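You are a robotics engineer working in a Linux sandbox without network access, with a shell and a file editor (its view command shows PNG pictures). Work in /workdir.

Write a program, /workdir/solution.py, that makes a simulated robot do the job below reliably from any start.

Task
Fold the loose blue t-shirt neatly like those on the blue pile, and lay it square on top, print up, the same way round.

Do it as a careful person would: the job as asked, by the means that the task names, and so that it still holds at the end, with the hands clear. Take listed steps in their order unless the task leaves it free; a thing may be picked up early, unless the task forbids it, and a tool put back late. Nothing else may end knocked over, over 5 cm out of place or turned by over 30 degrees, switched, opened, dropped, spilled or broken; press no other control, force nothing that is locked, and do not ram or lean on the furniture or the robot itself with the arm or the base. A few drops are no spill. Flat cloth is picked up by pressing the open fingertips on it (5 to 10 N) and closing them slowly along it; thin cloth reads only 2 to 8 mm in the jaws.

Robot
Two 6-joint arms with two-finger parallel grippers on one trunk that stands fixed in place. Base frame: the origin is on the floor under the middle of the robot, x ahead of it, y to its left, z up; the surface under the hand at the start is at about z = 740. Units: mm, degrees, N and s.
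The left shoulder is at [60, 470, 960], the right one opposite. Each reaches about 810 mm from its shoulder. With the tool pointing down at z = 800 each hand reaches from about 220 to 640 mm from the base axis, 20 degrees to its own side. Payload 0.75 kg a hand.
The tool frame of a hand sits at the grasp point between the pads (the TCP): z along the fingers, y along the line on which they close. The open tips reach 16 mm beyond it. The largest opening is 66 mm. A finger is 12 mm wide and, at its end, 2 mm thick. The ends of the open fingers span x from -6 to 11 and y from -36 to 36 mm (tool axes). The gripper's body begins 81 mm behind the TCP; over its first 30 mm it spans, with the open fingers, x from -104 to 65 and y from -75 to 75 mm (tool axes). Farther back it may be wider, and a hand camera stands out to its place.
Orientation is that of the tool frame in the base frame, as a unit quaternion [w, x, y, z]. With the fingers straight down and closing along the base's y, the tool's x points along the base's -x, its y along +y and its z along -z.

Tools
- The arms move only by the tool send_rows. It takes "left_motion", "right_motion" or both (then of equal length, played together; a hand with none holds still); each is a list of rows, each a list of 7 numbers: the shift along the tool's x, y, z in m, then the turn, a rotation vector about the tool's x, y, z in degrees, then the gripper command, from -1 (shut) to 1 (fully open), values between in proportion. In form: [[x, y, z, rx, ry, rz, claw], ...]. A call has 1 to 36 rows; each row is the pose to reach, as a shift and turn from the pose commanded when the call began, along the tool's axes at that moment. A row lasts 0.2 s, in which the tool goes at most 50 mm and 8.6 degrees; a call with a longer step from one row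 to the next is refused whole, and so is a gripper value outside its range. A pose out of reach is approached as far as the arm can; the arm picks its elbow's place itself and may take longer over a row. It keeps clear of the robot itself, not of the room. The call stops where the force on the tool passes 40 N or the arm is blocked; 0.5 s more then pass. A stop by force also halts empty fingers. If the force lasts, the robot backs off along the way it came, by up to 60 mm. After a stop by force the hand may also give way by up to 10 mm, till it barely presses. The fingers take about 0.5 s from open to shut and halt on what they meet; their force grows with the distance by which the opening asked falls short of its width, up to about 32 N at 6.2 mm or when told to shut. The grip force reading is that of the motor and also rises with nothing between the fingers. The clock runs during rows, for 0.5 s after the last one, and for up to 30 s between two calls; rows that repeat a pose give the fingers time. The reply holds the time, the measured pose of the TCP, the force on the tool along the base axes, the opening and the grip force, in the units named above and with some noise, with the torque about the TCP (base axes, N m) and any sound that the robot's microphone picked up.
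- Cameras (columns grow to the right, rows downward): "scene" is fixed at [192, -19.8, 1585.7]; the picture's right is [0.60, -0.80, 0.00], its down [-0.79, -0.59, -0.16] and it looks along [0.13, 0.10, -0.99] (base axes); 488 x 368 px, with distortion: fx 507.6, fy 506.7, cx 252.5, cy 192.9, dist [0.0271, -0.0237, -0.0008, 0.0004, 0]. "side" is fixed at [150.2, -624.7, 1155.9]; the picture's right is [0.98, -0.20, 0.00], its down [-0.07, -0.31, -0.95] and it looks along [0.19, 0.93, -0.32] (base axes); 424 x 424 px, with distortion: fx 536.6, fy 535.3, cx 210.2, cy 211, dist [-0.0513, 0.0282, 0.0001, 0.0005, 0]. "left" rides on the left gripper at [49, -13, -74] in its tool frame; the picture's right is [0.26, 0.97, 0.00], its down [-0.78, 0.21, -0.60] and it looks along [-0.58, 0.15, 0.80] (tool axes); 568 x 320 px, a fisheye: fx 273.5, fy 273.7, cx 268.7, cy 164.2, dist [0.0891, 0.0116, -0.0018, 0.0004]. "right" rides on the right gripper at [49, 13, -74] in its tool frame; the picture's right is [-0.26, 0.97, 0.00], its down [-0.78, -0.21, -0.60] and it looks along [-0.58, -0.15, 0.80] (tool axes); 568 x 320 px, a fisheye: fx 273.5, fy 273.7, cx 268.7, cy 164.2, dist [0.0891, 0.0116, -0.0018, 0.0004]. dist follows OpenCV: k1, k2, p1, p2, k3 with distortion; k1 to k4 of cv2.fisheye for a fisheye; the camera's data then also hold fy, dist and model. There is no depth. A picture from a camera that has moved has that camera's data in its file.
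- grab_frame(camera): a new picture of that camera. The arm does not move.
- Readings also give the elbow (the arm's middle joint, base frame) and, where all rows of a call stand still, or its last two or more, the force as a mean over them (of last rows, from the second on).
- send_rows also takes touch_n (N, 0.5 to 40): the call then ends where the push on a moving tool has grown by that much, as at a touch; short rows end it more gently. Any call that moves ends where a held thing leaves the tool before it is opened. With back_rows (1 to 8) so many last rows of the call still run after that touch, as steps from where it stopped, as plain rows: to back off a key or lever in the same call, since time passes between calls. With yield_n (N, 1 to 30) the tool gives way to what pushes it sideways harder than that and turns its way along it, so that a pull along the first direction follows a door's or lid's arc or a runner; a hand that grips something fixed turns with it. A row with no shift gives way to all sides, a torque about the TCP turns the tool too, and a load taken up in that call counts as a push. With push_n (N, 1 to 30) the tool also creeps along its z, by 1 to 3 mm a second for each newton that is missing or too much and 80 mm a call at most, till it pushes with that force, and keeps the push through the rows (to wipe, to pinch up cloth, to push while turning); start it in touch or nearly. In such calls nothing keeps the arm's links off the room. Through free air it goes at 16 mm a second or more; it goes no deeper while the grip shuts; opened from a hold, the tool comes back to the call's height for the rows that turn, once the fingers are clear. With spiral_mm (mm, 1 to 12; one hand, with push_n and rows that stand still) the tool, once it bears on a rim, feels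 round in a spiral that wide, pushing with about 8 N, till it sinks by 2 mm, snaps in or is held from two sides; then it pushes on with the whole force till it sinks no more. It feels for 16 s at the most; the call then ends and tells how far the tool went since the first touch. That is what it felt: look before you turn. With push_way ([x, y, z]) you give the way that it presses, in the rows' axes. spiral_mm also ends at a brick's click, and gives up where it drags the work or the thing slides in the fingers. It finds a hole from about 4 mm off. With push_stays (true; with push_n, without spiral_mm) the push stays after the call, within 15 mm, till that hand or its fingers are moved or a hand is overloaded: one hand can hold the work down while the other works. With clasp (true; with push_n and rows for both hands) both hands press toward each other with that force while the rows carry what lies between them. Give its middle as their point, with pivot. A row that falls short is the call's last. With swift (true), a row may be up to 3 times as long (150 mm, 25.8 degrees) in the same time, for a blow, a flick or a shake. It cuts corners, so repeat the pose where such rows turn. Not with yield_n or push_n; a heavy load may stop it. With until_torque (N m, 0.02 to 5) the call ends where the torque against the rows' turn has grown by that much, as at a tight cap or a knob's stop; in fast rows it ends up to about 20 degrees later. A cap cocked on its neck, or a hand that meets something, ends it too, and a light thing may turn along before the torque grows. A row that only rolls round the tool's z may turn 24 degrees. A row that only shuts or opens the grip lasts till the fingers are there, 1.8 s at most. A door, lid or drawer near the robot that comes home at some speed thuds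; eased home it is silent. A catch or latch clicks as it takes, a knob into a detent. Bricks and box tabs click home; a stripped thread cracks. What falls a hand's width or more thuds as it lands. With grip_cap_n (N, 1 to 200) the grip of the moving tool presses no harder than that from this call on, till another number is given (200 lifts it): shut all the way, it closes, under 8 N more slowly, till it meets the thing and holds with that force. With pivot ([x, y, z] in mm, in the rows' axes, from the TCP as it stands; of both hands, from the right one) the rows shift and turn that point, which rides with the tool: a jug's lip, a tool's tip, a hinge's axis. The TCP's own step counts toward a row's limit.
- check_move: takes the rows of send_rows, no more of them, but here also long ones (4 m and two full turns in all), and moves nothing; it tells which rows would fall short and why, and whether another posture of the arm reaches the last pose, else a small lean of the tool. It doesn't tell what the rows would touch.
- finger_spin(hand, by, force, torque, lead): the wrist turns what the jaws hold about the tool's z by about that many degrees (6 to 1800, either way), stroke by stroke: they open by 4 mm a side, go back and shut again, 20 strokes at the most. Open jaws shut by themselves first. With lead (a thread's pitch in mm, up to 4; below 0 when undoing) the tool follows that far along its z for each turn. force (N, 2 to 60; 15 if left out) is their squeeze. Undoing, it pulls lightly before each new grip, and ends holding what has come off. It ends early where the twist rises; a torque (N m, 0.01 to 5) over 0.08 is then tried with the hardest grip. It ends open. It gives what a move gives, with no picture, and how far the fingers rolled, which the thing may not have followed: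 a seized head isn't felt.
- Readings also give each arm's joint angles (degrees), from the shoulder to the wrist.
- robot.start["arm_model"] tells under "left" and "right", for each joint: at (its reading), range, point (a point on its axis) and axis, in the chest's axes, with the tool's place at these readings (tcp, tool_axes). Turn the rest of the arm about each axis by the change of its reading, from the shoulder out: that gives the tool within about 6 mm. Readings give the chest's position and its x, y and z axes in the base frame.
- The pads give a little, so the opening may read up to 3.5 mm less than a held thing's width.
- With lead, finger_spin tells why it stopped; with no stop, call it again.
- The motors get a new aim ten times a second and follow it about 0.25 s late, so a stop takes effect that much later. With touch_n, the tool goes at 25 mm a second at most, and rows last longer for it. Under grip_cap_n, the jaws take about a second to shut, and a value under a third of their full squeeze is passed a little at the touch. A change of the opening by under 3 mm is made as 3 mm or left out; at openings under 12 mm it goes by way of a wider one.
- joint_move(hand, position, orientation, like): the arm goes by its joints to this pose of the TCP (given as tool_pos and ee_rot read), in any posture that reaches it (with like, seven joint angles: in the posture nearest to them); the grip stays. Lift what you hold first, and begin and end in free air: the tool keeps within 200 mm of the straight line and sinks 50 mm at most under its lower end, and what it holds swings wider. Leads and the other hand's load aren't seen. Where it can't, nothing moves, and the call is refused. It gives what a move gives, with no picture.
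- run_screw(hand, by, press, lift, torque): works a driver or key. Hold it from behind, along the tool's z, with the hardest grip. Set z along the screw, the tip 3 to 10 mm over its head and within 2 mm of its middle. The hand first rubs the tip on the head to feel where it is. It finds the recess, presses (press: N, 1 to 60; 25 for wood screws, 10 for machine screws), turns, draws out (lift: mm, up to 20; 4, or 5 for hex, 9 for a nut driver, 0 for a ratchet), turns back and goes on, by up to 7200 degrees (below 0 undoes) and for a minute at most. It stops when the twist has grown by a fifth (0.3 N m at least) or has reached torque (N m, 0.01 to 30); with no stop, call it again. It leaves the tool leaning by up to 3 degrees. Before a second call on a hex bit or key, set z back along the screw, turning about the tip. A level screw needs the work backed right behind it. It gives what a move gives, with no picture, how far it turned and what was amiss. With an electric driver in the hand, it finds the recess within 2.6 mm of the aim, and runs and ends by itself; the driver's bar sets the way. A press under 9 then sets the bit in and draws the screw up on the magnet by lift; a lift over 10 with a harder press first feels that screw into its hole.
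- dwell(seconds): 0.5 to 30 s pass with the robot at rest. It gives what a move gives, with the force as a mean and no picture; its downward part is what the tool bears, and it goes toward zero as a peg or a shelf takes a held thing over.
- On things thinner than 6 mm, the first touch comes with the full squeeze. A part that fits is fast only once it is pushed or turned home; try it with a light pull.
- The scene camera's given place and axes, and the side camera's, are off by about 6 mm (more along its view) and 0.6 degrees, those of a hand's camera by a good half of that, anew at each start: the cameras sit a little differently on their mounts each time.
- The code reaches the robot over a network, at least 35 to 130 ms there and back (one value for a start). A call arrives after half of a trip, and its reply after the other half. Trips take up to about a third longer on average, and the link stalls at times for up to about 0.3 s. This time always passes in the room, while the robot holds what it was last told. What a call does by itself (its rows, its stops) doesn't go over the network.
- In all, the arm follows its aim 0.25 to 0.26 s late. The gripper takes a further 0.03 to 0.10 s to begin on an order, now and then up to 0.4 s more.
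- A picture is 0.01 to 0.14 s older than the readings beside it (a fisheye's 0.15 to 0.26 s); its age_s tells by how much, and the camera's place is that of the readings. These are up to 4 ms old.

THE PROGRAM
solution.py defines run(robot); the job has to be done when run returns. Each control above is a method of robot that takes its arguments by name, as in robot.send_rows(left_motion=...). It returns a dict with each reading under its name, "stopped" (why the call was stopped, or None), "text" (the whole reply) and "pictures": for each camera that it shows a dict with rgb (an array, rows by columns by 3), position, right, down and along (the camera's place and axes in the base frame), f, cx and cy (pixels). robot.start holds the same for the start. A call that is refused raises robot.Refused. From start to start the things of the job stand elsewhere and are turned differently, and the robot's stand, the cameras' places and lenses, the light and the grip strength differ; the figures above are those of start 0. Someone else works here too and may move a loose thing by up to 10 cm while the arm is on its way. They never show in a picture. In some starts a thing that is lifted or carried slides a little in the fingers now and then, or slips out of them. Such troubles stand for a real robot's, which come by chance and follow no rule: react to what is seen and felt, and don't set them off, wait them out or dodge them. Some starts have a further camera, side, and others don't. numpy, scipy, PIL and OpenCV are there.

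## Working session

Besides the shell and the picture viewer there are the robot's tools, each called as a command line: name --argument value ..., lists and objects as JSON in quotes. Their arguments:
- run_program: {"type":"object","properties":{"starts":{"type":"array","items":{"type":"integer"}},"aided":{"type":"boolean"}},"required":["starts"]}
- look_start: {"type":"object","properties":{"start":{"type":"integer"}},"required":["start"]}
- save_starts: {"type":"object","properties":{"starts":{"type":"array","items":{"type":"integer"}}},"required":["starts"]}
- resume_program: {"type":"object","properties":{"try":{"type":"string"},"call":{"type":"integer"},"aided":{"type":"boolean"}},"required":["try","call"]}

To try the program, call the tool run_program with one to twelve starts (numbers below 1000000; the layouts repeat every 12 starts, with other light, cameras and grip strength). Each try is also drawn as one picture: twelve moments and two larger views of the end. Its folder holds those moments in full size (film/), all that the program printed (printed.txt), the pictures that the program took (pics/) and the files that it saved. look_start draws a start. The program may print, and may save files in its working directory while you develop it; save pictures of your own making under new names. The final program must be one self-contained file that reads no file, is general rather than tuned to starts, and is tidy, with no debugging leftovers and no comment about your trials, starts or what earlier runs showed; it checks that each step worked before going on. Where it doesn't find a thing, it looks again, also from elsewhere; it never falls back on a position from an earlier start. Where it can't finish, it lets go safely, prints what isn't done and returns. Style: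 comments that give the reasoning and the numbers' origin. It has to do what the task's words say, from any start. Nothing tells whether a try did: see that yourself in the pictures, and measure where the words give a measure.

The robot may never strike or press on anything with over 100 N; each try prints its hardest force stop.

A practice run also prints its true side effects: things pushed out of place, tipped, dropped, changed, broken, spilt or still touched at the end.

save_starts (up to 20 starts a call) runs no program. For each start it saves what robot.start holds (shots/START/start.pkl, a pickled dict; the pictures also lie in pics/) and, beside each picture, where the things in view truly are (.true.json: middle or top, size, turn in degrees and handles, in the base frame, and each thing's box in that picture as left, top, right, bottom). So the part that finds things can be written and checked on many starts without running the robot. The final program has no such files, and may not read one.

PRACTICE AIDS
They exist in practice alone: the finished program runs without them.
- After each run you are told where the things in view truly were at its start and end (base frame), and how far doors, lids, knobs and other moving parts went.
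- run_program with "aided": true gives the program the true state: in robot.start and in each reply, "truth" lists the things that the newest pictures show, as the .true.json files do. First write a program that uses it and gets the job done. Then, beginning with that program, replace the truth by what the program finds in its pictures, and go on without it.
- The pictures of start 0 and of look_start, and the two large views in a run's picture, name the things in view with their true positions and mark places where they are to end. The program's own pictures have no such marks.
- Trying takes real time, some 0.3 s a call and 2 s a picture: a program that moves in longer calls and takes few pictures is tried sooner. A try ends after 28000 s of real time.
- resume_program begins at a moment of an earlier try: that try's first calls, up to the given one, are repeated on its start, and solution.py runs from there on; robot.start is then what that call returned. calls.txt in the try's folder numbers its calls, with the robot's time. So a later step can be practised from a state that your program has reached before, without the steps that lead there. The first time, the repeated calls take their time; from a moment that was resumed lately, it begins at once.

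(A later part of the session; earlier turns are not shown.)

View /workdir/m.png

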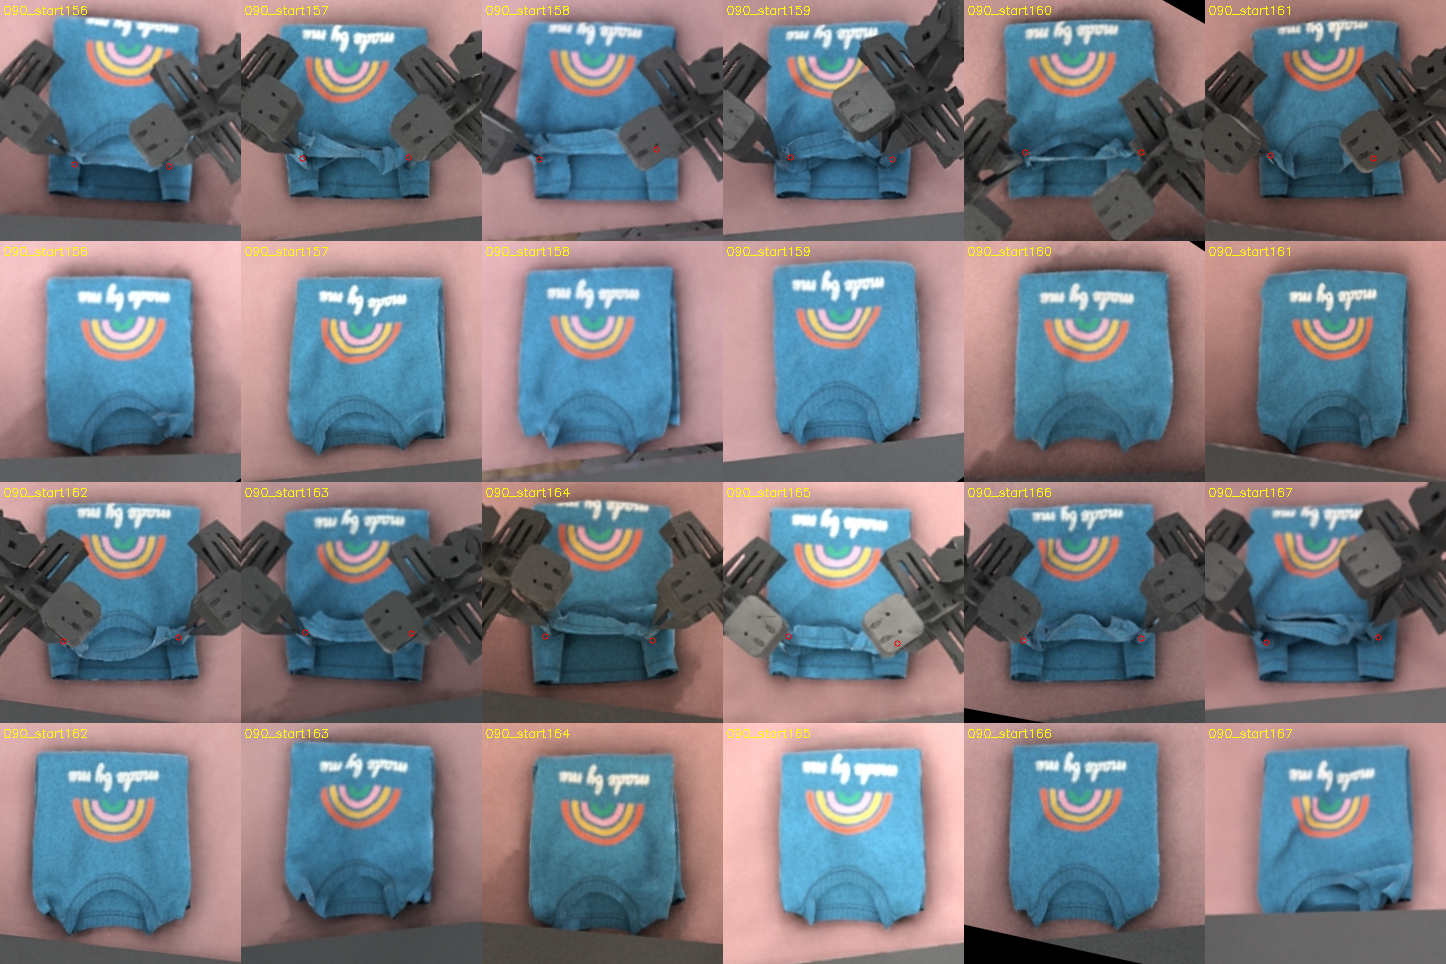

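```bash
cd /workdir && ls && wc -l src/*.py && cat src/a_base.py
```

```text
an2.py
an3.py
an4.py
an5.py
an6.py
an7.py
cks.txt
cv.py
dev
e2.py
e3.py
e4.py
e5.py
e6.py
e7.py
ed.py
ev.py
ex.sh
f1.py
geo.py
h2.py
h3.py
h4.py
hl.py
hv.py
k1.py
lg.sh
m.png
m087.png
m1.png
m2.png
mk.py
mm.py
mont.py
ms.py
nv.py
ov.py
pics
pv.py
rk.py
rs.py
runs
s2.sh
shots
sm.sh
solution.py
sq.py
src
start0
t1.py
t10.py
t11.py
t12.py
t13.py
t14.py
t15.py
t16.py
t17.py
t18.py
t19.py
t2.py
t20.py
t21.py
t22.py
t23.py
t24.py
t25.py
t26.py
t27.py
t28.py
t29.py
t3.py
t30.py
t31.py
t32.py
t33.py
t4.py
t5.py
t6.py
t7.py
t8.py
t9.py
tm.py
tr.py
tr.txt
tv.py
tv2.py
v1.py
v2.py
v3.py
v4.py
zv.py
  248 src/a_base.py
  218 src/b_see.py
  186 src/c_grip.py
  273 src/d_fold.py
   48 src/dev.py
  256 src/e_lay.py
   42 src/f_run.py
   24 src/p1.py
   21 src/r1.py
    1 src/rs.py
   34 src/x1.py
    8 src/x2.py
    0 src/x3.py
    3 src/x4.py
   12 src/x5.py
    8 src/x6.py
   34 src/x7.py
   22 src/x8.py
   11 src/x9.py
 1449 total
"""Folds the loose t-shirt like those on the pile, and lays it square on top of them.

The shirt lies face down with its hem toward the robot. Each side is turned in by its cuff, and
both hands lay the collar end over the hem, which brings the print up. Only the left hand reaches
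the pile, and a folded shirt falls open if one hand lifts it. So that hand tows it: first round on
the table, to head like the pile, then up onto the pile, and last square with the pile's edges.

Cloth is only ever pulled, since it buckles when pushed. Lengths are in mm, angles in degrees.
"""
import re

import cv2
import numpy as np
from scipy import ndimage
from scipy.spatial.transform import Rotation as Rot

HANDS = ('left', 'right')
SIDE = {'left': 1, 'right': -1}
TABLE = 740.0           # its height in the base frame
CLOTH = TABLE + 4       # top of the flat shirt: two layers of 2 mm


class Trouble(Exception):
    """A step did not work; the text says which."""


# ---------------------------------------------------------------- geometry

def unit(angle):
    return np.array([np.cos(np.radians(angle)), np.sin(np.radians(angle)), 0.0])


def bearing(v):
    return float(np.degrees(np.arctan2(v[1], v[0])))


class Frame:
    """Axes on the table: a runs along the heading, l to the left of it."""

    def __init__(self, origin, heading):
        self.origin = np.array([origin[0], origin[1], 0.0])
        self.heading = float(heading)
        self.axes = np.array([unit(heading), unit(heading + 90), [0, 0, 1]])

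    def __call__(self, a, l, z=0.0):
        return self.origin + np.stack(np.broadcast_arrays(a, l, z), -1) @ self.axes

    def local(self, points):
        return (np.asarray(points)[..., :2] - self.origin[:2]) @ self.axes[:2, :2].T

    def moved(self, a, l, turn=0.0):
        return Frame(self(a, l), self.heading + turn)

    def shifted(self, by):
        return Frame(self.origin[:2] + by[:2], self.heading)


# -------------------------------------------------------------------- arms

SHOULDER = {h: np.array([60.0, 470.0 * SIDE[h], 960.0]) for h in HANDS}
TIP = np.array([2.0, 0.0, 16.0])    # middle of the fingertips, tool axes
CAMERA = np.array([49.0, -13.0, -74.0]) - TIP       # the left hand's camera, from there
# Corners of the gripper's body, camera and fingers, tool axes.
HULL = np.array([(x, y, -81) for x in (-37, 25) for y in (-73, 73)]
                + [(61, y, z) for y in (-25, 25) for z in (-62, -86)] + [(-104, y, -81) for y in (-20, 20)]
                + [(x, y, -55) for x in (-25, 25) for y in (-37, 37)]
                + [(0, y, 16) for y in (-20, 20)], float)
SHORTFALL = re.compile(r'(left|right) hand out of reach.*?row (\d+).*?short by ([\d.]+) mm and ([\d.]+)')


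def posture(azimuth, tilt=0.0):
    """Fingers down, leaning by tilt toward azimuth and closing level across it."""
    return Rot.from_euler('ZY', [azimuth, 180 - tilt], degrees=True)


def tilt_of(rot):
    return np.degrees(np.arccos(np.clip(-rot.apply([0, 0, 1])[2], -1, 1)))


def in_reach(hand, tip, rot, spare=0.0):
    """The wrist lies 216 mm behind the tips, on two links of 303 mm.

    The shoulder joint ends with the upper arm 9 degrees above level; 2 more are kept.
    """
    wrist = tip - rot.apply([2, 0, 216]) - SHOULDER[hand]
    far = np.linalg.norm(wrist) + spare
    return far <= 594 and np.degrees(np.arccos(far / 606) + np.arcsin(wrist[2] / far)) >= 11


def reached(hand, tip, rot, spare):
    """The pose nearest to this one that is in reach: it leans out first, then falls short.

    At 48 degrees the hand's camera comes down to the level of the tips.
    """
    out = bearing(tip - SHOULDER[hand])
    while not in_reach(hand, tip, rot, spare if tilt_of(rot) < 40 else 0):
        if tilt_of(rot) < 48:
            rot = Rot.from_rotvec(unit(out - 90) * np.radians(0.5)) * rot
        else:
            tip = tip - unit(out)
    return tip, rot


def level_posture(hand, tip, azimuth, least=0, spare=6):
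    """Posture in which both fingertips meet the table at tip, or None if there is none."""
    for tilt in range(least, 43, 2):
        if in_reach(hand, np.r_[tip[:2], TABLE - 10], posture(azimuth, tilt), spare):
            return posture(azimuth, tilt)
    return None


def base_gap(hand, tip, rot):
    """Room between the hand and the robot's base plate (x < 175, z < 830) or the round foot under its shoulder."""
    points = tip + rot.apply(HULL - TIP)
    foot = np.linalg.norm(np.c_[points[:, :2] - SHOULDER[hand][:2], (points[:, 2] - 865).clip(0)], axis=1) - 95
    return np.minimum(np.maximum(points[:, 0] - 175, points[:, 2] - 830), foot).min()


def pose(hand, tip, rot, opening=0, spare=0):
    """The nearest pose that is in reach and keeps the 13 mm from the base that the robot asks for."""
    for _ in range(3):
        while base_gap(hand, tip, rot) < 13:
            tip = tip + [1, 0, 0]
        tip, rot = reached(hand, tip, rot, spare)
    return tip, rot, opening


def claw(opening):
    return -1.0 if opening <= 0 else min(1.0, opening / 33 - 1)


class Arms:
    """Moves the fingertips through absolute poses: (place, rotation, opening in mm)."""

    def __init__(self, robot):
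        self.robot = robot
        self.last = robot.start
        self.goal = {h: (self.tip(h), self.rot(h), 66) for h in HANDS}
        self.scene_error = np.zeros(3)      # where the hands find things, less where the scene camera shows them

    def rot(self, hand):
        w, x, y, z = self.last[hand + '_ee_rot']
        return Rot.from_quat([x, y, z, w])

    def tip(self, hand):
        return np.array(self.last[hand + '_tool_pos']) + self.rot(hand).apply(TIP)

    def lag(self, hand):
        """How far the soft arm rests from its command."""
        return self.tip(hand) - self.goal[hand][0]

    def width(self, hand):
        return self.last[hand + '_gripper_width']

    def press(self, hand):
        return self.last[hand + '_contact_force'][2]

    def picture(self, camera):
        reply = self.robot.grab_frame(camera=camera)
        dev_picture(reply)  #DEV
        picture = reply['pictures'][camera]
        return dict(picture, position=picture['position'] + self.scene_error) if camera == 'scene' else picture

    def nudge(self, hand, by=(0, 0, 0), opening=None):
        tip, rot, old = self.goal[hand]
        return tip + by, rot, old if opening is None else opening

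    def play(self, paths, **options):
        """Runs the hands' lists of poses together, cut into rows of lawful length."""
        count = max(len(path) for path in paths.values())
        rows, at = {h: [] for h in paths}, {h: self.goal[h] for h in paths}
        for i in range(count):
            to = {h: path[min(i, len(path) - 1)] for h, path in paths.items()}
            turns = {h: (to[h][1] * at[h][1].inv()).as_rotvec() for h in paths}
            # A row may go 50 mm and 8.6 degrees. In a turn the TCP goes up to 3 mm farther than the tips.
            parts = 1 + int(max(max(np.linalg.norm(to[h][0] - at[h][0]) / 46,
                                    np.degrees(np.linalg.norm(turns[h])) / 8.4) for h in paths))
            for h in paths:
                rows[h] += [(at[h][0] + (to[h][0] - at[h][0]) * u, Rot.from_rotvec(turns[h] * u) * at[h][1], to[h][2])
                            for u in np.arange(1, parts + 1) / parts]
            at = to
        done = self.send({h: rows[h][:36] for h in paths}, options)
        if any(rows[h][done:] for h in paths):
            self.play({h: rows[h][done:] for h in paths}, **options)

    def send(self, rows, options):
        """One call. Gives how many rows were run, since a row that falls short is a call's last."""
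        motions = {}
        for h, poses in rows.items():
            tip0, rot0, _ = self.goal[h]
            back, tcp0 = rot0.inv(), tip0 - rot0.apply(TIP)
            motions[h + '_motion'] = [[*(back.apply(tip - rot.apply(TIP) - tcp0) / 1000).tolist(),
                                       *(back * rot).as_rotvec(degrees=True).tolist(), claw(opening)]
                                      for tip, rot, opening in poses]
        self.last = self.robot.send_rows(**motions, **options)
        if self.last['stopped']: log('STOPPED', self.last['stopped'], self.last['text'].replace('\n', ' ; ')[:900])  #DEV
        short = SHORTFALL.findall(self.last['text'])
        if short: log('SHORT', [l for l in self.last['text'].split('\n') if 'out of reach' in l], {h: (p[-1][0].round(), tilt_of(p[-1][1]).round()) for h, p in rows.items()})  #DEV
        done = min([int(row) for _, row, _, _ in short] + [len(poses) for poses in rows.values()])
        for h, poses in rows.items():
            self.goal[h] = poses[done - 1]
        # Rows count from the pose commanded. After a shortfall or a stop, that is about where the hand is.
        for h, _, millimetres, degrees in short:
            tip, rot, opening = self.goal[h]
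            self.goal[h] = (self.tip(h) if float(millimetres) > 5 else tip,
                            self.rot(h) if float(degrees) > 1 else rot, opening)
        if self.last['stopped']:
            for h in rows:
                self.rebase(h)
            raise Trouble('a move was stopped: ' + self.last['stopped'])
        return done

    def rebase(self, hand):
        self.goal[hand] = self.tip(hand), self.rot(hand), self.goal[hand][2]

    def park(self, hands=HANDS):
        """High up and aside, where the hands hide nothing of the shirt from the scene camera."""
        self.play({h: [(np.array([300.0, 540.0 * SIDE[h], 995.0]), posture(-50 * SIDE[h]), self.goal[h][2])]
                   for h in hands})
        # Here a hand rests within 9 mm and 2 degrees of its command. More is left over from a stop.
        for h in hands:
            if np.linalg.norm(self.lag(h)) > 10 or (self.rot(h) * self.goal[h][1].inv()).magnitude() > np.radians(2.5):
                log('REBASE', h, self.lag(h).round(), np.degrees((self.rot(h) * self.goal[h][1].inv()).magnitude()))  #DEV
                self.rebase(h)

    def clear(self):
        """Lets go of everything, lifts the hands straight off the cloth and parks them."""
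        low = [h for h in HANDS if self.tip(h)[2] < 900]
        if low:
            let_go(self, low, 44)
        self.park()


def let_go(arms, hands, opening, lift=90, away=None):
    """Opens and lifts the hands. One that presses is eased first, or its opening fingers would snag.

    The finger on the cloth would push up a ridge as it opens, so a hand that has laid cloth down
    moves away from it meanwhile, by the vector given: a little more than that finger's stroke.
    """
    # Each step is a share of the way away, a height and an opening.
    if away:
        steps = [(0, 0, 16), (0.3, 0, 16), (0.6, 0, (16 + opening) / 2), (0.9, 4, opening)]
    else:
        steps, away = [(0, 0, opening)], dict.fromkeys(hands, 0)
    steps = [(0, 0, None), *steps, (1, 20, opening), (1, lift, opening)]
    ease = {h: np.clip(arms.lag(h)[2] - 5, 0, 15) for h in hands}
    arms.play({h: [pose(h, *arms.nudge(h, u * away[h] + np.array([0, 0, ease[h] + up]), width))
                   for u, up, width in steps] for h in hands})
```

```bash
cd /workdir && cat src/b_see.py
```

```text
# ------------------------------------------------------------------ seeing

def mirrored(half):
    return np.array(half + [(a, -l) for a, l in half[::-1]], float)


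# Outline of the flat shirt from the middle of its hem, as the cameras measure it: hem corner,
# armpit, the cuff's two ends, shoulder, collar, neck.
SHIRT = mirrored([(0, 166.5), (262, 166), (250, 203), (344, 253), (405, 138), (436, 68), (448, 53),
                  (437, 25), (434, 0)])
# The same with both sides folded in: hem corner, shoulder corner, collar, neck.
STRIP = mirrored([(0, 87), (420, 89), (423, 78), (439, 56), (429, 25), (428, 0)])


def project(picture, points):
    """Columns and rows of base-frame points, by OpenCV's two lens models."""
    rays = points - np.asarray(picture['position'])
    x, y, z = (rays @ np.asarray(picture[axis]) for axis in ('right', 'down', 'along'))
    k = np.asarray(picture.get('dist', [0] * 5), float)
    if picture.get('model') == 'fisheye':
        r = np.hypot(x, y) + 1e-9
        t = np.arctan2(r, z)
        scale = t * np.polyval([k[3], k[2], k[1], k[0], 1], t * t) / r
        u, v, seen = x * scale, y * scale, t < 1.35
    else:
        x, y = x / np.maximum(z, 1), y / np.maximum(z, 1)
        r2 = x * x + y * y
        scale = np.polyval([k[4], k[1], k[0], 1], r2)
        u = x * scale + 2 * k[2] * x * y + k[3] * (r2 + 2 * x * x)
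        v = y * scale + k[2] * (r2 + 2 * y * y) + 2 * k[3] * x * y
        seen = (z > 1) & (r2 < 1.2)
    return (np.where(seen, picture['cx'] + picture['f'] * u, -1e4).astype('f4'),
            np.where(seen, picture['cy'] + picture.get('fy', picture['f']) * v, -1e4).astype('f4'))


def colours(picture):
    """Red, green and blue, and the warmth: red against green, which changes little with light and shadow."""
    red, green, blue = np.moveaxis(cv2.GaussianBlur(np.ascontiguousarray(picture['rgb'], 'f4'), (0, 0), 0.9), 2, 0)
    return red, green, blue, (red - green) / (red + green + 10)


def evidence(picture):
    """+1 for blue cloth with its print, -1 for the table, 0 for the grey robot, which may hide either."""
    red, green, blue, warmth = colours(picture)
    # The cloth's warmth is about -0.3, the robot's 0 and the table's 0.1.
    cloth = ndimage.binary_opening(warmth < -0.11, np.ones((3, 3)))
    # The white lettering counts too, also where it runs over an edge. Its strokes are this wide.
    stroke = 12 if picture.get('model') == 'fisheye' else 4
    letters = (warmth < 0.02) & (green > 130) & (red > 120) & ndimage.binary_dilation(cloth, iterations=stroke)
    # The fingers mirror the table, but with less than half of its pink.
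    pink = np.percentile(warmth, 85).clip(0.06, 0.16)
    table = np.maximum(np.clip(4 * warmth / pink - 1.8, 0, 1), green > 170)
    # The rainbow's red and yellow are much deeper than that pink.
    paint = (red > green + 10) & ((red > 1.8 * green + 10) | (green > 1.35 * blue + 10))
    table[ndimage.binary_dilation(paint, iterations=stroke // 3)] = 0
    return np.where(ndimage.binary_fill_holes(cloth | letters), 1, -table).astype('f4')


def plan_view(picture, image, frame, z, size, step):
    """image as it lies on the level z, within size of the frame's origin; rows run along a."""
    ticks = np.arange(-size, size + step / 2, step)
    a, l = np.meshgrid(ticks, ticks, indexing='ij')
    return cv2.remap(image, *project(picture, frame(a, l, z)), cv2.INTER_LINEAR), a, l


def drawn(corners, cells):
    """The polygon with these corners (row, column) as a square image."""
    sixteenths = np.round(corners[:, ::-1] * 16).astype('i4')
    return cv2.fillPoly(np.zeros((cells, cells), 'u1'), [sixteenths], 1, cv2.LINE_8, 4)


def match(picture, outline, frame, at, size, reach, turns, step, z=TABLE + 2, focus=None, skip=0):
    """The frame, up to reach away and turned about the point at, in which outline fits best.

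    Also gives the share of the evidence that agrees (1 is all). With focus, what lies within
    that distance of at counts most. skip names a side (1 is the left) that is left out.
    """
    size, reach = round(size / step) * step, round(reach / step) * step
    middle = frame.moved(*at)
    seen, a, l = plan_view(picture, evidence(picture), middle, z, size, step)
    if focus:
        seen *= np.exp(-(a * a + l * l) / (2 * focus ** 2)).astype('f4')
    seen[skip * (l + at[1]) > 60] = 0
    # Without both cloth and table in view there is no edge to go by.
    if min(seen.clip(0, 1).sum(), -seen.clip(-1, 0).sum()) < 0.03 * np.abs(seen).sum() + 1:
        return frame, 0.0
    cells, best = round(2 * (size + reach) / step) + 1, None
    for turn in turns:
        shape = drawn((Frame((0, 0), turn)(*(outline - at).T)[:, :2] + size + reach) / step, cells)
        score = cv2.matchTemplate(shape.astype('f4') * 2 - 1, seen, cv2.TM_CCORR) / np.abs(seen).sum()
        shifts = reach - np.arange(len(score)) * step
        # Along a straight edge all shifts fit alike, so the smallest is preferred.
        merit = score - 0.01 * (shifts[:, None] ** 2 + shifts ** 2) / reach ** 2 - (3e-5 * turn ** 2 if focus else 0)
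        i, j = np.unravel_index(merit.argmax(), merit.shape)
        if best is None or merit[i, j] > best[0]:
            best = merit[i, j], float(score[i, j]), middle.moved(shifts[i], shifts[j], turn)
    return best[2].moved(-at[0], -at[1]), best[1]


def locate(picture, outline, frame, reach, turn=16, z=TABLE + 2, skip=0):
    """Where the shirt, with this outline, has got to from frame: first roughly, then finely."""
    middle = (outline[:, 0].max() / 2, 0)
    size, step = middle[0] + 65, 3 if reach <= 60 else 5
    turns = np.arange(-turn, turn + 1, step - 1)
    frame, _ = match(picture, outline, frame, middle, size + reach / 3, reach, turns, step, z, skip=skip)
    frame, fit = match(picture, outline, frame, middle, size, 3 * step, np.arange(-3, 3.1, 0.5), 1.5, z, skip=skip)
    log('locate', frame.origin[:2].round(), round(frame.heading, 1), round(fit, 2))  #DEV
    # A true outline agrees with nearly all of the evidence; a sleeve out of place costs a tenth.
    if fit < 0.85:
        raise Trouble('the shirt does not lie as it should')
    return frame


def silhouette(picture, outline, frame, z=TABLE + 8):
    """The true rim, in frame's axes, of cloth that has about this outline.

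    Not every scene camera sees the whole table; where it sees nothing, the outline stands in.
    Folded edges are round and stand out most about 8 mm over the table.
    """
    middle = np.array([outline[:, 0].max() / 2, 0])
    seen, _, _ = plan_view(picture, evidence(picture), frame.moved(*middle), z, 330, 1)
    expected = drawn(outline - middle + 330, len(seen)) > 0
    hidden = ndimage.binary_dilation(ndimage.binary_opening(seen == 0, np.ones((15, 15))), iterations=4)
    pieces, _ = ndimage.label(np.where(hidden, expected, seen > 0))
    if not pieces[expected].any():
        raise Trouble('the shirt is not in its place')
    piece = (pieces == np.bincount(pieces[expected & (pieces > 0)]).argmax()).astype('u1')
    rim = max(cv2.findContours(piece, cv2.RETR_EXTERNAL, cv2.CHAIN_APPROX_NONE)[0], key=len)
    return rim[:, 0, ::-1] + middle - 330


def rainbow(picture, frame, z, turns=range(-24, 25)):
    """The frame of the print, from the middle of the rainbow's base to its crown, in a folded shirt's axes."""
    green, warmth = (plan_view(picture, image, frame.moved(90, 0), z, 159, 1.5)[0] for image in colours(picture)[1::2])
    # The table is warm too, but has no cloth or grey hand on both sides of it.
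    cool = ndimage.binary_opening(warmth < 0.02, np.ones((5, 5))).cumsum(axis=1)
    # The thin white lettering is blurred into the blue, but is paler and brighter than that.
    cloth = warmth < -0.11
    letters = (warmth > 0.6 * np.median(warmth[cloth])) & (green > 1.1 * np.median(green[cloth]))
    printed = ((warmth > 0.06) | letters) & (cool > 0) & (cool < cool[:, -1:])
    cells, best = np.moveaxis(np.mgrid[-51:52, -51:52] * 1.5, 0, -1), (0, None)
    for turn in turns:
        # The warm arcs fill half a ring from 22 to 50 mm. The lettering is a band of 116 by 17 mm below it.
        a, l = np.moveaxis(Frame((0, 0), turn).local(cells), -1, 0)
        ring = np.clip(a / 1.5 + 0.5, 0, 1) * (abs(np.hypot(a, l) - 36) < 14)
        shape = ring + np.clip((8.5 - abs(a + 29.5)) / 1.5 + 0.5, 0, 1) * (abs(l) < 58)
        around = (a > -46) & (np.hypot(a.clip(0), l) < 64)
        score = cv2.matchTemplate(printed.astype('f4'), (2 * shape - around).astype('f4'), cv2.TM_CCORR)
        score = ndimage.gaussian_filter(score, 1) / ring.sum()
        i, j = np.unravel_index(score.argmax(), score.shape)
        if score[i, j] > best[0]:
            best = score[i, j], Frame((i * 1.5 + 7.5, j * 1.5 - 82.5), turn)
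    log('rainbow', round(best[0], 2), best[1] and (best[1].origin[:2].round(), best[1].heading))  #DEV
    if best[0] < 0.2:       # a whole print scores about 1
        raise Trouble('the print does not show')
    return best[1]


def edge_beyond(picture, frame, span, lanes, z=TABLE + 8, last=False):
    """Where, within span, the cloth first or last ends along each lane l. Lanes that an arm hides are left out."""
    steps = np.arange(*span)
    seen = cv2.remap(evidence(picture), *project(picture, frame(steps, lanes[:, None], z)), cv2.INTER_LINEAR)
    # An end is cloth with bare table right behind it.
    table = ndimage.minimum_filter1d(seen < -0.3, 8, axis=1)
    ends = (seen[:, :-10] > 0) & (seen[:, 1:-9] <= 0) & table[:, 10:]
    clear = ends.any(axis=1)
    found = ends.cumsum(axis=1).argmax(axis=1) if last else ends.argmax(axis=1)
    return lanes[clear], steps[found[clear]] + 0.5


def line_through(xs, ys, ends, wish):
    """The best line's values at the two ends. Where too little shows, it is taken to lie as wished."""
    share = (xs - ends[0]) / (ends[1] - ends[0])
    return np.linalg.lstsq(np.r_[np.c_[1 - share, share], 0.5 * np.eye(2)], np.r_[ys, 0.5 * wish], rcond=None)[0]


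def side_at(rim, side, a, span=25):
    """How far the rim (in a frame's axes) lies to that side of the axis, round a."""
    near = rim[(abs(rim[:, 0] - a) < span) & (side * rim[:, 1] > 0)]
    if len(near) < span:
        raise Trouble('an edge of the shirt is missing')
    return float(np.median(side * near[:, 1]))


def centred(frame, rim, stations):
    """frame, moved onto the line midway between the rim's sides at these two distances along it."""
    near, far = [(side_at(rim, 1, a) - side_at(rim, -1, a)) / 2 for a in stations]
    return frame.moved(stations[0], near, bearing((stations[1] - stations[0], far - near))).moved(-stations[0], 0)


def near_end(rim):
    """How far along a frame's axis the rim begins."""
    return np.median(rim[(abs(rim[:, 1]) < 60) & (rim[:, 0] < 100), 0])


def look_down(arms, place, heading=0):
    """A picture from straight above this place; the left camera looks down when its hand leans by 45 degrees.

    It looks between the open fingers, which leave about 300 mm free along the heading.
    """
    rot = posture(90 + heading, -45)
    tip = np.r_[place[:2], 1130] - rot.apply(CAMERA)
    # Coming always from the same side, the joints' play lies the same way in each picture.
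    arms.play({'left': [pose('left', tip + (40, -40, -30), posture(80 + heading, -37), 66),
                        pose('left', tip, rot, 66)]})
    return arms.picture('left')


def find(arms, outline, frame, reach, turn=16, z=TABLE + 2):
    """Locates the shirt in the scene camera's picture, or else in one from the left hand. Gives that picture too."""
    try:
        picture = arms.picture('scene')
        return locate(picture, outline, frame, reach, turn, z), picture
    except Trouble:
        picture = look_down(arms, frame(outline[:, 0].max() / 2, 0))
        arms.park(['left'])
        return locate(picture, outline, frame, reach, turn + 12, z), picture
```

```bash
cd /workdir && cat src/c_grip.py src/d_fold.py
```

```text
# ---------------------------------------------------------------- gripping

class Spot:
    """A place at the cloth's edge, and how a hand stands over it.

    The joints' readings are off by a centimetre or two at the tips, differently in each posture.
    The hand's camera shares that error, so a close-up of the spot gives the frame in which this
    hand, in this posture, truly meets it.

    The jaws close across the outline at its point edge, one finger bite millimetres on the cloth.
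    The tips meet something at the height top, and the outline lies at the height z. The hand leans
    by least degrees or more, and hovers higher by thick. It is rolled by roll degrees so that the
    outer finger reaches the table beside thick cloth. A straight edge tells only the offset across it.
    """

    def __init__(self, hand, outline, frame, edge, azimuth, opening, bite,
                 top=CLOTH, z=TABLE + 2, least=0, thick=0, roll=1, straight=False):
        self.hand, self.outline, self.frame, self.edge = hand, outline, frame, np.array(edge, float)
        self.azimuth, self.opening, self.top, self.z = azimuth, opening, top, z
        self.least, self.thick, self.roll, self.straight = least, thick, roll, straight
        across = unit(azimuth + 90)[:2]
        self.inward = across * np.sign(across @ (outline.mean(axis=0) - self.edge))
        self.at = self.edge + (bite - opening / 2) * self.inward
        self.rot, self.lag, self.rise, self.got = None, np.zeros(3), 0.0, None

    def place(self, z=0.0):
        return self.frame(*self.at, z)

    def stand(self, spare=4):
        """Chooses the posture. Far out, the hand turns toward its arm's line, along which it can lean."""
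        if self.rot is not None and in_reach(self.hand, self.place(TABLE - 10), self.rot):
            return
        wish = self.frame.heading + self.azimuth
        toward = np.sign(bearing(self.place() - SHOULDER[self.hand]) - wish)
        options = [(turn, level_posture(self.hand, self.place(), wish + toward * turn, self.least, spare))
                   for turn in range(0, 36, 5)]
        options = [(turn + tilt_of(rot), turn, rot) for turn, rot in options if rot is not None]
        if not options:
            raise Trouble('a place to grip is out of reach')
        _, turn, self.rot = min(options, key=lambda option: option[0])
        self.azimuth += toward * turn

    def above(self, heights):
        self.stand()
        rot = Rot.from_rotvec(unit(self.frame.heading + bearing(self.inward) - 90) * np.radians(self.roll)) * self.rot
        levels = [self.top + self.rise + up + self.thick * (up > 20) for up in heights]
        return [pose(self.hand, self.place(z) - self.lag, rot, self.opening) for z in levels]

    def look(self, arms):
        """Moves the frame to where the hand's camera sees the outline. Gives how far that was."""
        frame, fit = match(arms.picture(self.hand), self.outline, self.frame, self.edge, 80, 36,
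                           range(-12, 13, 2), 1, z=self.z + self.rise, focus=40)
        shift = frame(*self.edge) - self.frame(*self.edge)
        if self.straight:
            inward = self.inward @ self.frame.axes[:2]
            shift = inward * (inward @ shift)
        log('  look', self.hand, shift[:2].round(), round(frame.heading - self.frame.heading), round(fit, 2), 'lag', arms.lag(self.hand).round(), 'tilt', tilt_of(self.rot).round(), 'az', self.azimuth, 'rise', round(self.rise))  #DEV
        if fit < 0.7:
            raise Trouble('the cloth is not where it was seen')
        self.frame = self.frame.shifted(shift)
        return np.linalg.norm(shift)


def sight(arms, spot, approach):
    """Hovers over the spot until its place, as this hand reads it, has settled."""
    for _ in range(3):
        arms.play({spot.hand: spot.above(approach)})
        if spot.look(arms) < 14:
            break
        approach = approach[-1:]
    return spot.frame(*spot.edge)


def softness(hand, tip):
    """How many millimetres the arm gives for each newton. That grows with the square of its stretch."""
    return np.clip(np.linalg.norm((tip - SHOULDER[hand])[:2]) / 530, 0.48, 1.05) ** 2


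def press_down(arms, hands, force):
    """Lowers the hands until they read that force.

    Friction alone can read nearly as much. So the arm must also have given by 8 mm, or the reading
    have grown by 7 N on the way down; failing both, it must come to 6 N more.
    """
    first = {h: arms.press(h) for h in hands}
    for _ in range(14):
        log('   press', [(h[0], round(float(softness(h, arms.tip(h))), 2), round(arms.tip(h)[2], 1), round(arms.lag(h)[2], 1), arms.press(h)) for h in hands])  #DEV
        borne = {h: arms.lag(h)[2] > 8 or arms.press(h) > first[h] + 7 for h in hands}
        short = {h: force - arms.press(h) for h in hands}
        short = {h: n for h, n in short.items() if n > (1.5 if borne[h] else -6) and arms.lag(h)[2] < 18}
        if not short:
            return
        arms.play({h: [pose(h, *arms.nudge(h, (0, 0, -softness(h, arms.tip(h)) * np.clip(n, 3.5, 7))))]
                   for h, n in short.items()})


def easing(arms, hand):
    """How far to raise a pressing hand before it shuts: the tips' friction adds twice the push to the force read."""
    soft = softness(hand, arms.tip(hand))
    return np.clip(min(min(soft, 0.6) * (arms.press(hand) - 13), arms.lag(hand)[2] - 8 * soft), 0, 4)


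def back_off(arms, spots):
    """On the way up a hand trails its command by as much as 20 mm, so it is sent well above the cloth."""
    let_go(arms, [s.hand for s in spots], spots[0].opening, 55 + spots[0].thick)


def touch(arms, spots, force, within, approach):
    """Sets the open tips on the spots, by the hands' cameras.

    The camera looks at a slant, so a wrong height puts the cloth in a wrong place. The look from
    above is therefore checked by one taken in touch, where the height is known.
    """
    arms.play({s.hand: s.above(approach) for s in spots})
    for s in spots:
        if s.look(arms) > 30:       # nearly as far as one look searches
            sight(arms, s, approach[-1:])
        # Pressing makes the tips skid about 2 mm away from the shoulder.
        s.lag = arms.lag(s.hand) * [1, 1, 0] + 2 * unit(bearing(s.place() - SHOULDER[s.hand]))
    for slack in (1, 1.3, 2, 3):
        arms.play({s.hand: s.above((22, 12, 3, -7 * softness(s.hand, s.place()))) for s in spots})
        press_down(arms, [s.hand for s in spots], force)
        show(arms, 'down', [s.hand for s in spots])  #DEV
        again = []
        for s in spots:
            s.rise, s.lag = arms.tip(s.hand)[2] - s.top, arms.lag(s.hand) * [1, 1, 0]
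            if not s.thick:
                s.look(arms)
            miss = (s.above([0])[0][0] - arms.goal[s.hand][0])[:2]
            log('  miss', s.hand, miss.round())  #DEV
            if np.linalg.norm(miss) > within * slack:
                again.append(s)
        spots = again
        if not spots:
            return
        back_off(arms, spots)
    raise Trouble('the cloth could not be aimed at')


def pinch(arms, spots, within=6, thinnest=1.0, give=0):
    """Presses the open tips on the spots and shuts them; a hand that got nothing tries again.

    The tips are set within so many millimetres of their places, and move inward by give as they shut.
    """
    approach, stops = (90, 50, 24), 0
    for force in (12, 13, 14, 14):      # as read; some of it is the joints' friction
        touch(arms, spots, force, within, approach)
        approach = (24,)
        for s in spots:
            s.got = s.frame.local(arms.tip(s.hand))
        ease = {s.hand: easing(arms, s.hand) + 3 * stops for s in spots}
        try:
            arms.play({s.hand: [arms.nudge(s.hand, np.r_[give * s.inward, ease[s.hand]] @ s.frame.axes, 0)]
                       for s in spots}, grip_cap_n=25)
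            # A row that also moves does not wait for the fingers.
            if give or any(ease.values()):
                arms.play({s.hand: [arms.goal[s.hand]] * 4 for s in spots})
        except Trouble:
            log('STOP in shut')  #DEV
            # A fingertip has snagged, and the stop has halted the fingers: begin again.
            back_off(arms, spots)
            stops += 1
            continue
        show(arms, 'shut', [s.hand for s in spots])  #DEV
        # Empty jaws read 0; one fold of this cloth reads more than 1 mm.
        spots = [s for s in spots if arms.width(s.hand) < thinnest]
        if not spots:
            return
        log('MISS', [s.hand for s in spots])  #DEV
        # A hand is truly rolled by up to 6 degrees from its reading, so one finger may have hovered.
        # Shutting draws the hand toward the other one, which bore the load.
        for s in spots:
            drawn_in = (s.frame.local(arms.tip(s.hand)) - s.got) @ s.inward - give
            s.at, s.roll = s.at + 3 * s.inward, s.roll + (5 if drawn_in > 0 else -5)
        back_off(arms, spots)
    raise Trouble('the cloth could not be pinched')


def unmoved(arms, outline, frame, within, z=TABLE + 2):
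    """Checks that nobody has shifted the shirt since it was seen in frame. The hands may hide most of it."""
    middle = (outline[:, 0].max() / 2, 0)
    now, fit = match(arms.picture('scene'), outline, frame, middle, middle[0] + 100, 110, (-8, -4, 0, 4, 8), 4, z)
    log('unmoved', (now(*middle) - frame(*middle))[:2].round(), round(fit, 2))  #DEV
    if fit > 0.85 and np.linalg.norm(now(*middle) - frame(*middle)) > within:
        raise Trouble('the shirt was moved')

# ----------------------------------------------------------------- folding

# Half the width at the hem and at the shoulder. The shirts on the pile are 189 mm wide; towing fans the
# halves out by a few millimetres, and the sleeves make the shoulder end spread again after the fold.
HALF_WIDTHS = np.array([88, 81])
SHOULDER_AT = 424       # from the hem to where a side fold meets the shoulder
SHIFTED = 120           # how far to search, since someone may move the shirt by 100 mm
LEAD = 3                # the tow onto the pile shifts the upper half on the lower, so it is laid this far to the left
# The way of the shoulder corners in the half fold, as distance from the hem and height. A higher arc
# lets the sleeves swing out, and a lower one drags the lower half along. It ends 50 mm short.
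HALF_FOLD = np.array([(400, 12), (398, 60), (390, 105), (340, 114), (200, 110), (139, 105),
                      (114, 92), (98, 60), (90, 30)], float)
# Cloth grips cloth better than the table, so the upper half is lifted off the lower before it is moved on.
# Each step is a share of the move, a give toward the fold that keeps the cloth slack, and a height.
HOP = [(0, 8, 30), (0, 20, 62), (0.5, 22, 68), (1, 24, 62), (1, 8, 30), (1, 0, 0)]


def hand_on(side):
    return 'left' if side > 0 else 'right'


def dragged(frame, held, pull, spread, middle=240):
    """Where cloth gets to when its point held is pulled along: a plate with even friction.

    The middle of its weight lies so far along its axis, and the weight a mean of spread from there.
    """
    for _ in range(6):
        arm, step = frame(*held) - frame(middle, 0), pull / 6
        turn = np.degrees(np.cross(arm, step)[2] / (spread ** 2 + arm @ arm))
        frame = Frame(frame(*held) + step, frame.heading + turn).moved(-held[0], -held[1])
    return frame


def drag(arms, hand, pull, turn):
    tip, rot, _ = arms.goal[hand]
    arms.play({hand: [pose(hand, tip + pull * u, Rot.from_euler('z', turn * u, degrees=True) * rot)
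                      for u in np.linspace(0, 1, 3 + int(np.linalg.norm(pull) / 15))]})


def mirror(point, line):
    """Where point gets to by a fold along the line through two points."""
    across = unit(bearing(line[1] - line[0]) + 90)[:2]
    return point - 2 * across * (across @ (point - line[0]))


def side_fold(widths, side):
    return np.c_[(0, SHOULDER_AT), side * widths]


def fold_side(arms, frame, outline, side, widths, centre):
    """Turns one side over the back by its cuff; the rest of that side follows like a page.

    widths are those to be left at the hem and at the shoulder. With centre, the shirt is first
    pulled by that cuff to the middle between the arms.
    """
    hand = hand_on(side)
    # Across the cuff, one finger 11 mm off the cloth and one 23 mm on it. More stays curled up.
    cuff = Spot(hand, SHIRT, frame, (315, 237.5 * side), 28 * side, 34, 23)
    pinch(arms, [cuff])
    unmoved(arms, outline, frame, 14)
    held, offset = cuff.got + 17 * cuff.inward, cuff.frame.origin - frame.origin
    arms.play({hand: [pose(hand, cuff.frame(*cuff.got, CLOTH + cuff.rise + 10), cuff.rot)]})
    pull = np.array([0, -frame(SHOULDER_AT, 0)[1] / 1.1, 0])    # the shirt turns a little as it comes
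    if centre and side * pull[1] > 15:
        log('pull', pull.round())  #DEV
        goal = dragged(frame, held, pull, 155)
        drag(arms, hand, pull, goal.heading - frame.heading)
        frame = locate(arms.picture('scene'), outline, goal, 60)
        truth('pulled')  #DEV

    # The cloth needs 14 mm to turn up into the jaws, and the fold is laid 13 mm wide. An arc only 32 mm high,
    # ending 7 mm toward the collar, keeps the side taut, so that the fold rolls right down to the hem.
    # The cuff is let go 18 mm up, clear of the layers under it, and the second one a sleeve's thickness higher.
    start, begun = arms.goal[hand][0], bearing(arms.goal[hand][1].apply([-1, 0, 0]))
    end = mirror(held, side_fold(widths, side)) + (7, (14 + 13) * side)
    end = frame(*end, CLOTH + cuff.rise + 18 + 4 * centre) + offset
    arms.play({hand: [pose(hand, start + (end - start) * (1 - np.cos(u * np.pi)) / 2 + [0, 0, 32 * np.sin(u * np.pi)],
                           posture(begun + (frame.heading - 28 * side - begun) * u))
                      for u in np.linspace(0, 1, 17)]})

    # A fold can be drawn in but not pushed out. That is why it is laid wide, and now drawn in by sight.
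    for tries in range(3):
        show(arms, 'end', [hand])  #DEV
        picture = arms.picture('scene')
        frame = locate(picture, outline, frame, 30, skip=side)
        truth('hold%d' % centre)  #DEV
        a, width = edge_beyond(picture, frame.moved(0, 0, 90 * side), (50, 220), -side * np.arange(20, 400))
        lies = line_through(-side * a, width, (0, SHOULDER_AT), widths)
        pull = mirror(held, side_fold(np.minimum(lies, widths), side)) - mirror(held, side_fold(lies, side))
        log('  lies', lies.round(), 'wish', np.round(widths), 'pull', pull.round(), [(int(-side * a[i]), int(width[i])) for i in range(0, len(a), 50)])  #DEV
        if (lies - widths).max() < 6 or tries == 2:
            break
        drag(arms, hand, pull @ frame.axes[:2] * min(1, 25 / np.linalg.norm(pull)), 0)
    let_go(arms, [hand], 34)
    arms.park([hand])
    # The hands' errors are their own, so the mean of both cuffs' offsets is that of the scene camera.
    learnt = offset / 2 if centre else offset
    arms.scene_error += learnt
    return frame.shifted(learnt), lies


def one_side_folded(side, widths):
    """The outline with that side folded in, to these widths from the hem to the shoulder."""
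    return np.r_[np.c_[np.linspace(0, SHOULDER_AT, len(widths)), widths], SHIRT[5:]] * [1, side]


def fold_first_side(arms):
    # The search spans all the table on which both hands can work.
    frame, _ = find(arms, SHIRT, Frame((220, 0), 0), 200, 48)
    # A hand reaches across the shirt only if it lies toward that hand's side.
    side = 1 if frame(330, 0)[1] > 0 else -1
    return side, *fold_side(arms, frame, SHIRT, side, HALF_WIDTHS, False)


def fold_second_side(arms, side, frame, lies):
    """Folds the side opposite to this one, so far that the two together leave the right width."""
    outline = one_side_folded(side, lies)
    frame, picture = find(arms, outline, frame, SHIFTED)
    frame = locate(picture, SHIRT, frame, 9, 2, skip=side)
    rim = silhouette(picture, outline, frame)
    first = np.array([side_at(rim, side, a) for a in (40, 200, 360)])
    log('first', first.round())  #DEV
    truth('first')  #DEV
    widths = np.clip(2 * HALF_WIDTHS - first[[0, 2]], HALF_WIDTHS - (5, 2), HALF_WIDTHS + 4)
    return fold_side(arms, frame, one_side_folded(side, first), -side, widths, True)[0]


def find_strip(arms, frame):
    """The frame of the shirt with both sides folded (origin at the middle of the hem), and its rim."""
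    frame, picture = find(arms, STRIP, frame, SHIFTED, z=TABLE + 8)
    for _ in range(2):
        rim = silhouette(picture, STRIP, frame)
        frame = centred(frame, rim, (70, 360)).moved(near_end(rim), 0)
    rim = silhouette(picture, STRIP, frame)
    log('strip', frame.origin[:2].round(), round(frame.heading, 1), 'len', rim[:, 0].max().round(),  #DEV
        'w', [round(side_at(rim, 1, a) + side_at(rim, -1, a)) for a in (35, 120, 220, 300, 380)], 'off', round(off_station(frame, 0), 1))  #DEV
    return frame, rim


def off_station(frame, spare, margin=0):
    """By how many millimetres the strip misses the place where both hands can fold it in half.

    Leaning as far as it may, a hand reaches 712 mm from its shoulder, of which 24 are kept for
    its error. At the hem it must keep off the base plate.
    """
    far = max(np.linalg.norm((frame(410, 80 * SIDE[h]) - SHOULDER[h])[:2]) for h in HANDS) - 688 + margin
    near = 175 - min(frame(0, l)[0] for l in (-80, 80))
    return np.linalg.norm(np.maximum([far + spare, near + spare, 3 * (abs(frame.heading) - 9) + spare], 0))


def draw_back(arms, frame, margin):
    """Pulls the strip by a corner of the hem until its far end is in reach. Pushed cloth would buckle."""
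    frame, rim = find_strip(arms, frame)
    truth('second')  #DEV
    for _ in range(3):
        if off_station(frame, 0, margin) < 2:
            break
        # Of the pulls that lead away from the cloth, the shortest that leaves 9 mm to spare.
        plans = [(side, length * unit(frame.heading + side * slant)) for side in (1, -1)
                 for length in range(10, 130, 5) for slant in range(90, 201, 10)]
        side, pull = min(plans, key=lambda plan: 0.1 * np.linalg.norm(plan[1])
                         + off_station(dragged(frame, (35, 80 * plan[0]), plan[1], 125), 9, margin))
        goal, width = dragged(frame, (35, 80 * side), pull, 125), side_at(rim, side, 35)
        if off_station(goal, 0, margin) > off_station(frame, 0, margin) - 2:
            break
        log('pull', side, pull.round(), 'to', goal.origin.round(), round(goal.heading))  #DEV
        corner = Spot(hand_on(side), rim, frame, (35, width * side), -180 * side, 36, 24,
                      z=TABLE + 6, least=16, roll=2, straight=True)
        pinch(arms, [corner], within=9)
        arms.play({corner.hand: [pose(corner.hand, corner.frame(*corner.got, CLOTH + corner.rise + 10), corner.rot)]})
        drag(arms, corner.hand, pull, goal.heading - frame.heading)
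        let_go(arms, [corner.hand], 36)
        arms.park([corner.hand])
        frame, rim = find_strip(arms, goal)
    truth('drawn')  #DEV
    return frame, rim


def upper_half(arms, frame):
    """The frame of the fold, and how far each held corner has still to go toward the hem."""
    picture = arms.picture('scene')
    truth('land')  #DEV
    # The round fold stands out most 15 mm up. The rainbow before it has colours like the table's.
    l, ends = edge_beyond(picture, frame, (150, 320), np.arange(-75, 76), TABLE + 15, last=True)
    l, ends = l[ends > ends.max(initial=0) - 25], ends[ends > ends.max(initial=0) - 25]
    ends = line_through(l, ends, (40, -40), np.full(2, np.median(ends) if len(l) else 240))
    fold = frame.moved(ends.mean(), 0, 180)
    # The hem gets hidden, so the rainbow tells the upper half's length.
    mark = rainbow(picture, fold, TABLE + 28, [0]).origin[0]
    log('  fold', ends.round(1), len(l), 'hem', round(mark))  #DEV
    # At 63 mm from the fold, the shoulders just cover the hem. The fold rolls half as far as the corners go.
    return fold, np.clip(2 * (63 - mark + ends - ends.mean()), 0, 70)


def misalignment(arms, frame, rim):
    """How far the held corners lie to the left of their place over the hem, which may have swung aside.

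    Each side of the hem shows to the scene camera and to the hand over it, unless an arm or the upper half hides it.
    """
    scene, tips, swung = arms.picture('scene'), {h: frame.local(arms.tip(h)) for h in HANDS}, []
    for h, side in SIDE.items():
        for picture, lanes, z in ((scene, np.arange(32, 70), TABLE + 8),
                                  (arms.picture(h), tips[h][0] + np.arange(-35, 20), TABLE + 5)):
            _, edge = edge_beyond(picture, frame.moved(0, 0, 90 * side), (45, 150), -side * lanes, z)
            if len(edge) > 5:
                swung.append(side * (np.median(edge) - side_at(rim, side, 45)))
    log('  swung', np.round(swung), 'tips', np.round([tips[h][1] for h in HANDS]))  #DEV
    # One such measure is good to about 7 mm, and a stray one must not outweigh the others.
    swing = np.clip(swung, -20, 20).mean() if swung else 0
    return np.clip((tips['left'][1] + tips['right'][1]) / 2 - swing - LEAD, -20, 20)


def take_corners(arms, frame):
    """Pinches both shoulder corners. If that fails they may lie farther out than they look, and are drawn nearer."""
    for margin in (4, 18, 30):
        frame, rim = draw_back(arms, frame, margin)
        # Along each corner's diagonal, and deep enough to take the folded-in shoulder too.
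        corners = [Spot(hand_on(side), rim, frame, rim[np.argmax(rim @ unit(45 * side)[:2])], -45 * side, 44, 32,
                        z=TABLE + 7) for side in (1, -1)]
        log('corners', [s.edge.round() for s in corners])  #DEV
        try:
            # The thick corner curls up round a pressing finger, which blurs the look taken in touch.
            pinch(arms, corners, within=13, thinnest=1.8)
            return frame, rim, corners
        except Trouble:
            log('TROUBLE', __import__('sys').exc_info()[1])  #DEV
            arms.clear()
    raise Trouble('the shoulder corners could not be taken')


def carry_corner(frame, corner):
    """The poses in which a hand carries its shoulder corner over toward the hem."""
    side, path = SIDE[corner.hand], []
    lengths = np.r_[0, np.cumsum(np.linalg.norm(np.diff(HALF_FOLD, axis=0), axis=1))]
    begin, end = HALF_FOLD[[0, -1], 0]
    taken = corner.frame(*corner.got, corner.rise)
    # Each corner lands 5 mm farther in than it was, and flies 6 more inside, so that the shoulders stay slack.
    landing = frame(begin + end - corner.got[0], corner.got[1] + LEAD - 5 * side)
    for length in np.linspace(0, lengths[-1], 24):
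        a, up = (np.interp(length, lengths, column) for column in HALF_FOLD.T)
        u = (begin - a) / (begin - end)
        tip = (1 - u) * taken + u * landing + [0, -6 * side * np.sin(u * np.pi), CLOTH + up]
        # Each hand turns as its corner does, and lands leaning inward, which keeps the two apart.
        k = min(u / 0.8, 1)
        tilt = tilt_of(corner.rot) * (1 - k) + 34 * k + 8 * np.sin(k * np.pi)
        path.append(pose(corner.hand, tip, posture(frame.heading + corner.azimuth * (1 - k) - 128 * side * k, tilt)))
    return path


def fold_in_half(arms, frame):
    """Lays the collar end over the hem, by both shoulder corners, which brings the print up."""
    frame, rim, corners = take_corners(arms, frame)
    unmoved(arms, STRIP, frame, 32, TABLE + 8)
    arms.play({corner.hand: carry_corner(frame, corner) for corner in corners})

    # The strip slides as its end is lifted, so the corners land short and then go on by sight.
    aside = misalignment(arms, frame, rim)
    log('  aside', np.round([aside, aside]))  #DEV
    for tries in range(3):
        show(arms, 'land')  #DEV
        fold, ahead = upper_half(arms, frame)
        if tries == 2 or (tries and ahead.max() < 14):
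            break
        arms.play({h: [pose(h, *arms.nudge(h, np.array([give - u * by, -u * aside, up]) @ frame.axes))
                       for u, give, up in HOP] for h, by in zip(HANDS, ahead)})
        aside = 0
    let_go(arms, HANDS, 34, away={h: 22 * unit(frame.heading + 135 * SIDE[h]) for h in HANDS})
    # Up and outward first, so that the hands pass neither over the shirt nor by each other as they turn back.
    arms.play({h: [pose(h, frame(120, SIDE[h] * 170, CLOTH + 170), posture(frame.heading - 110 * SIDE[h], 36), 34)]
               for h in HANDS})
    arms.park()
    return fold
```

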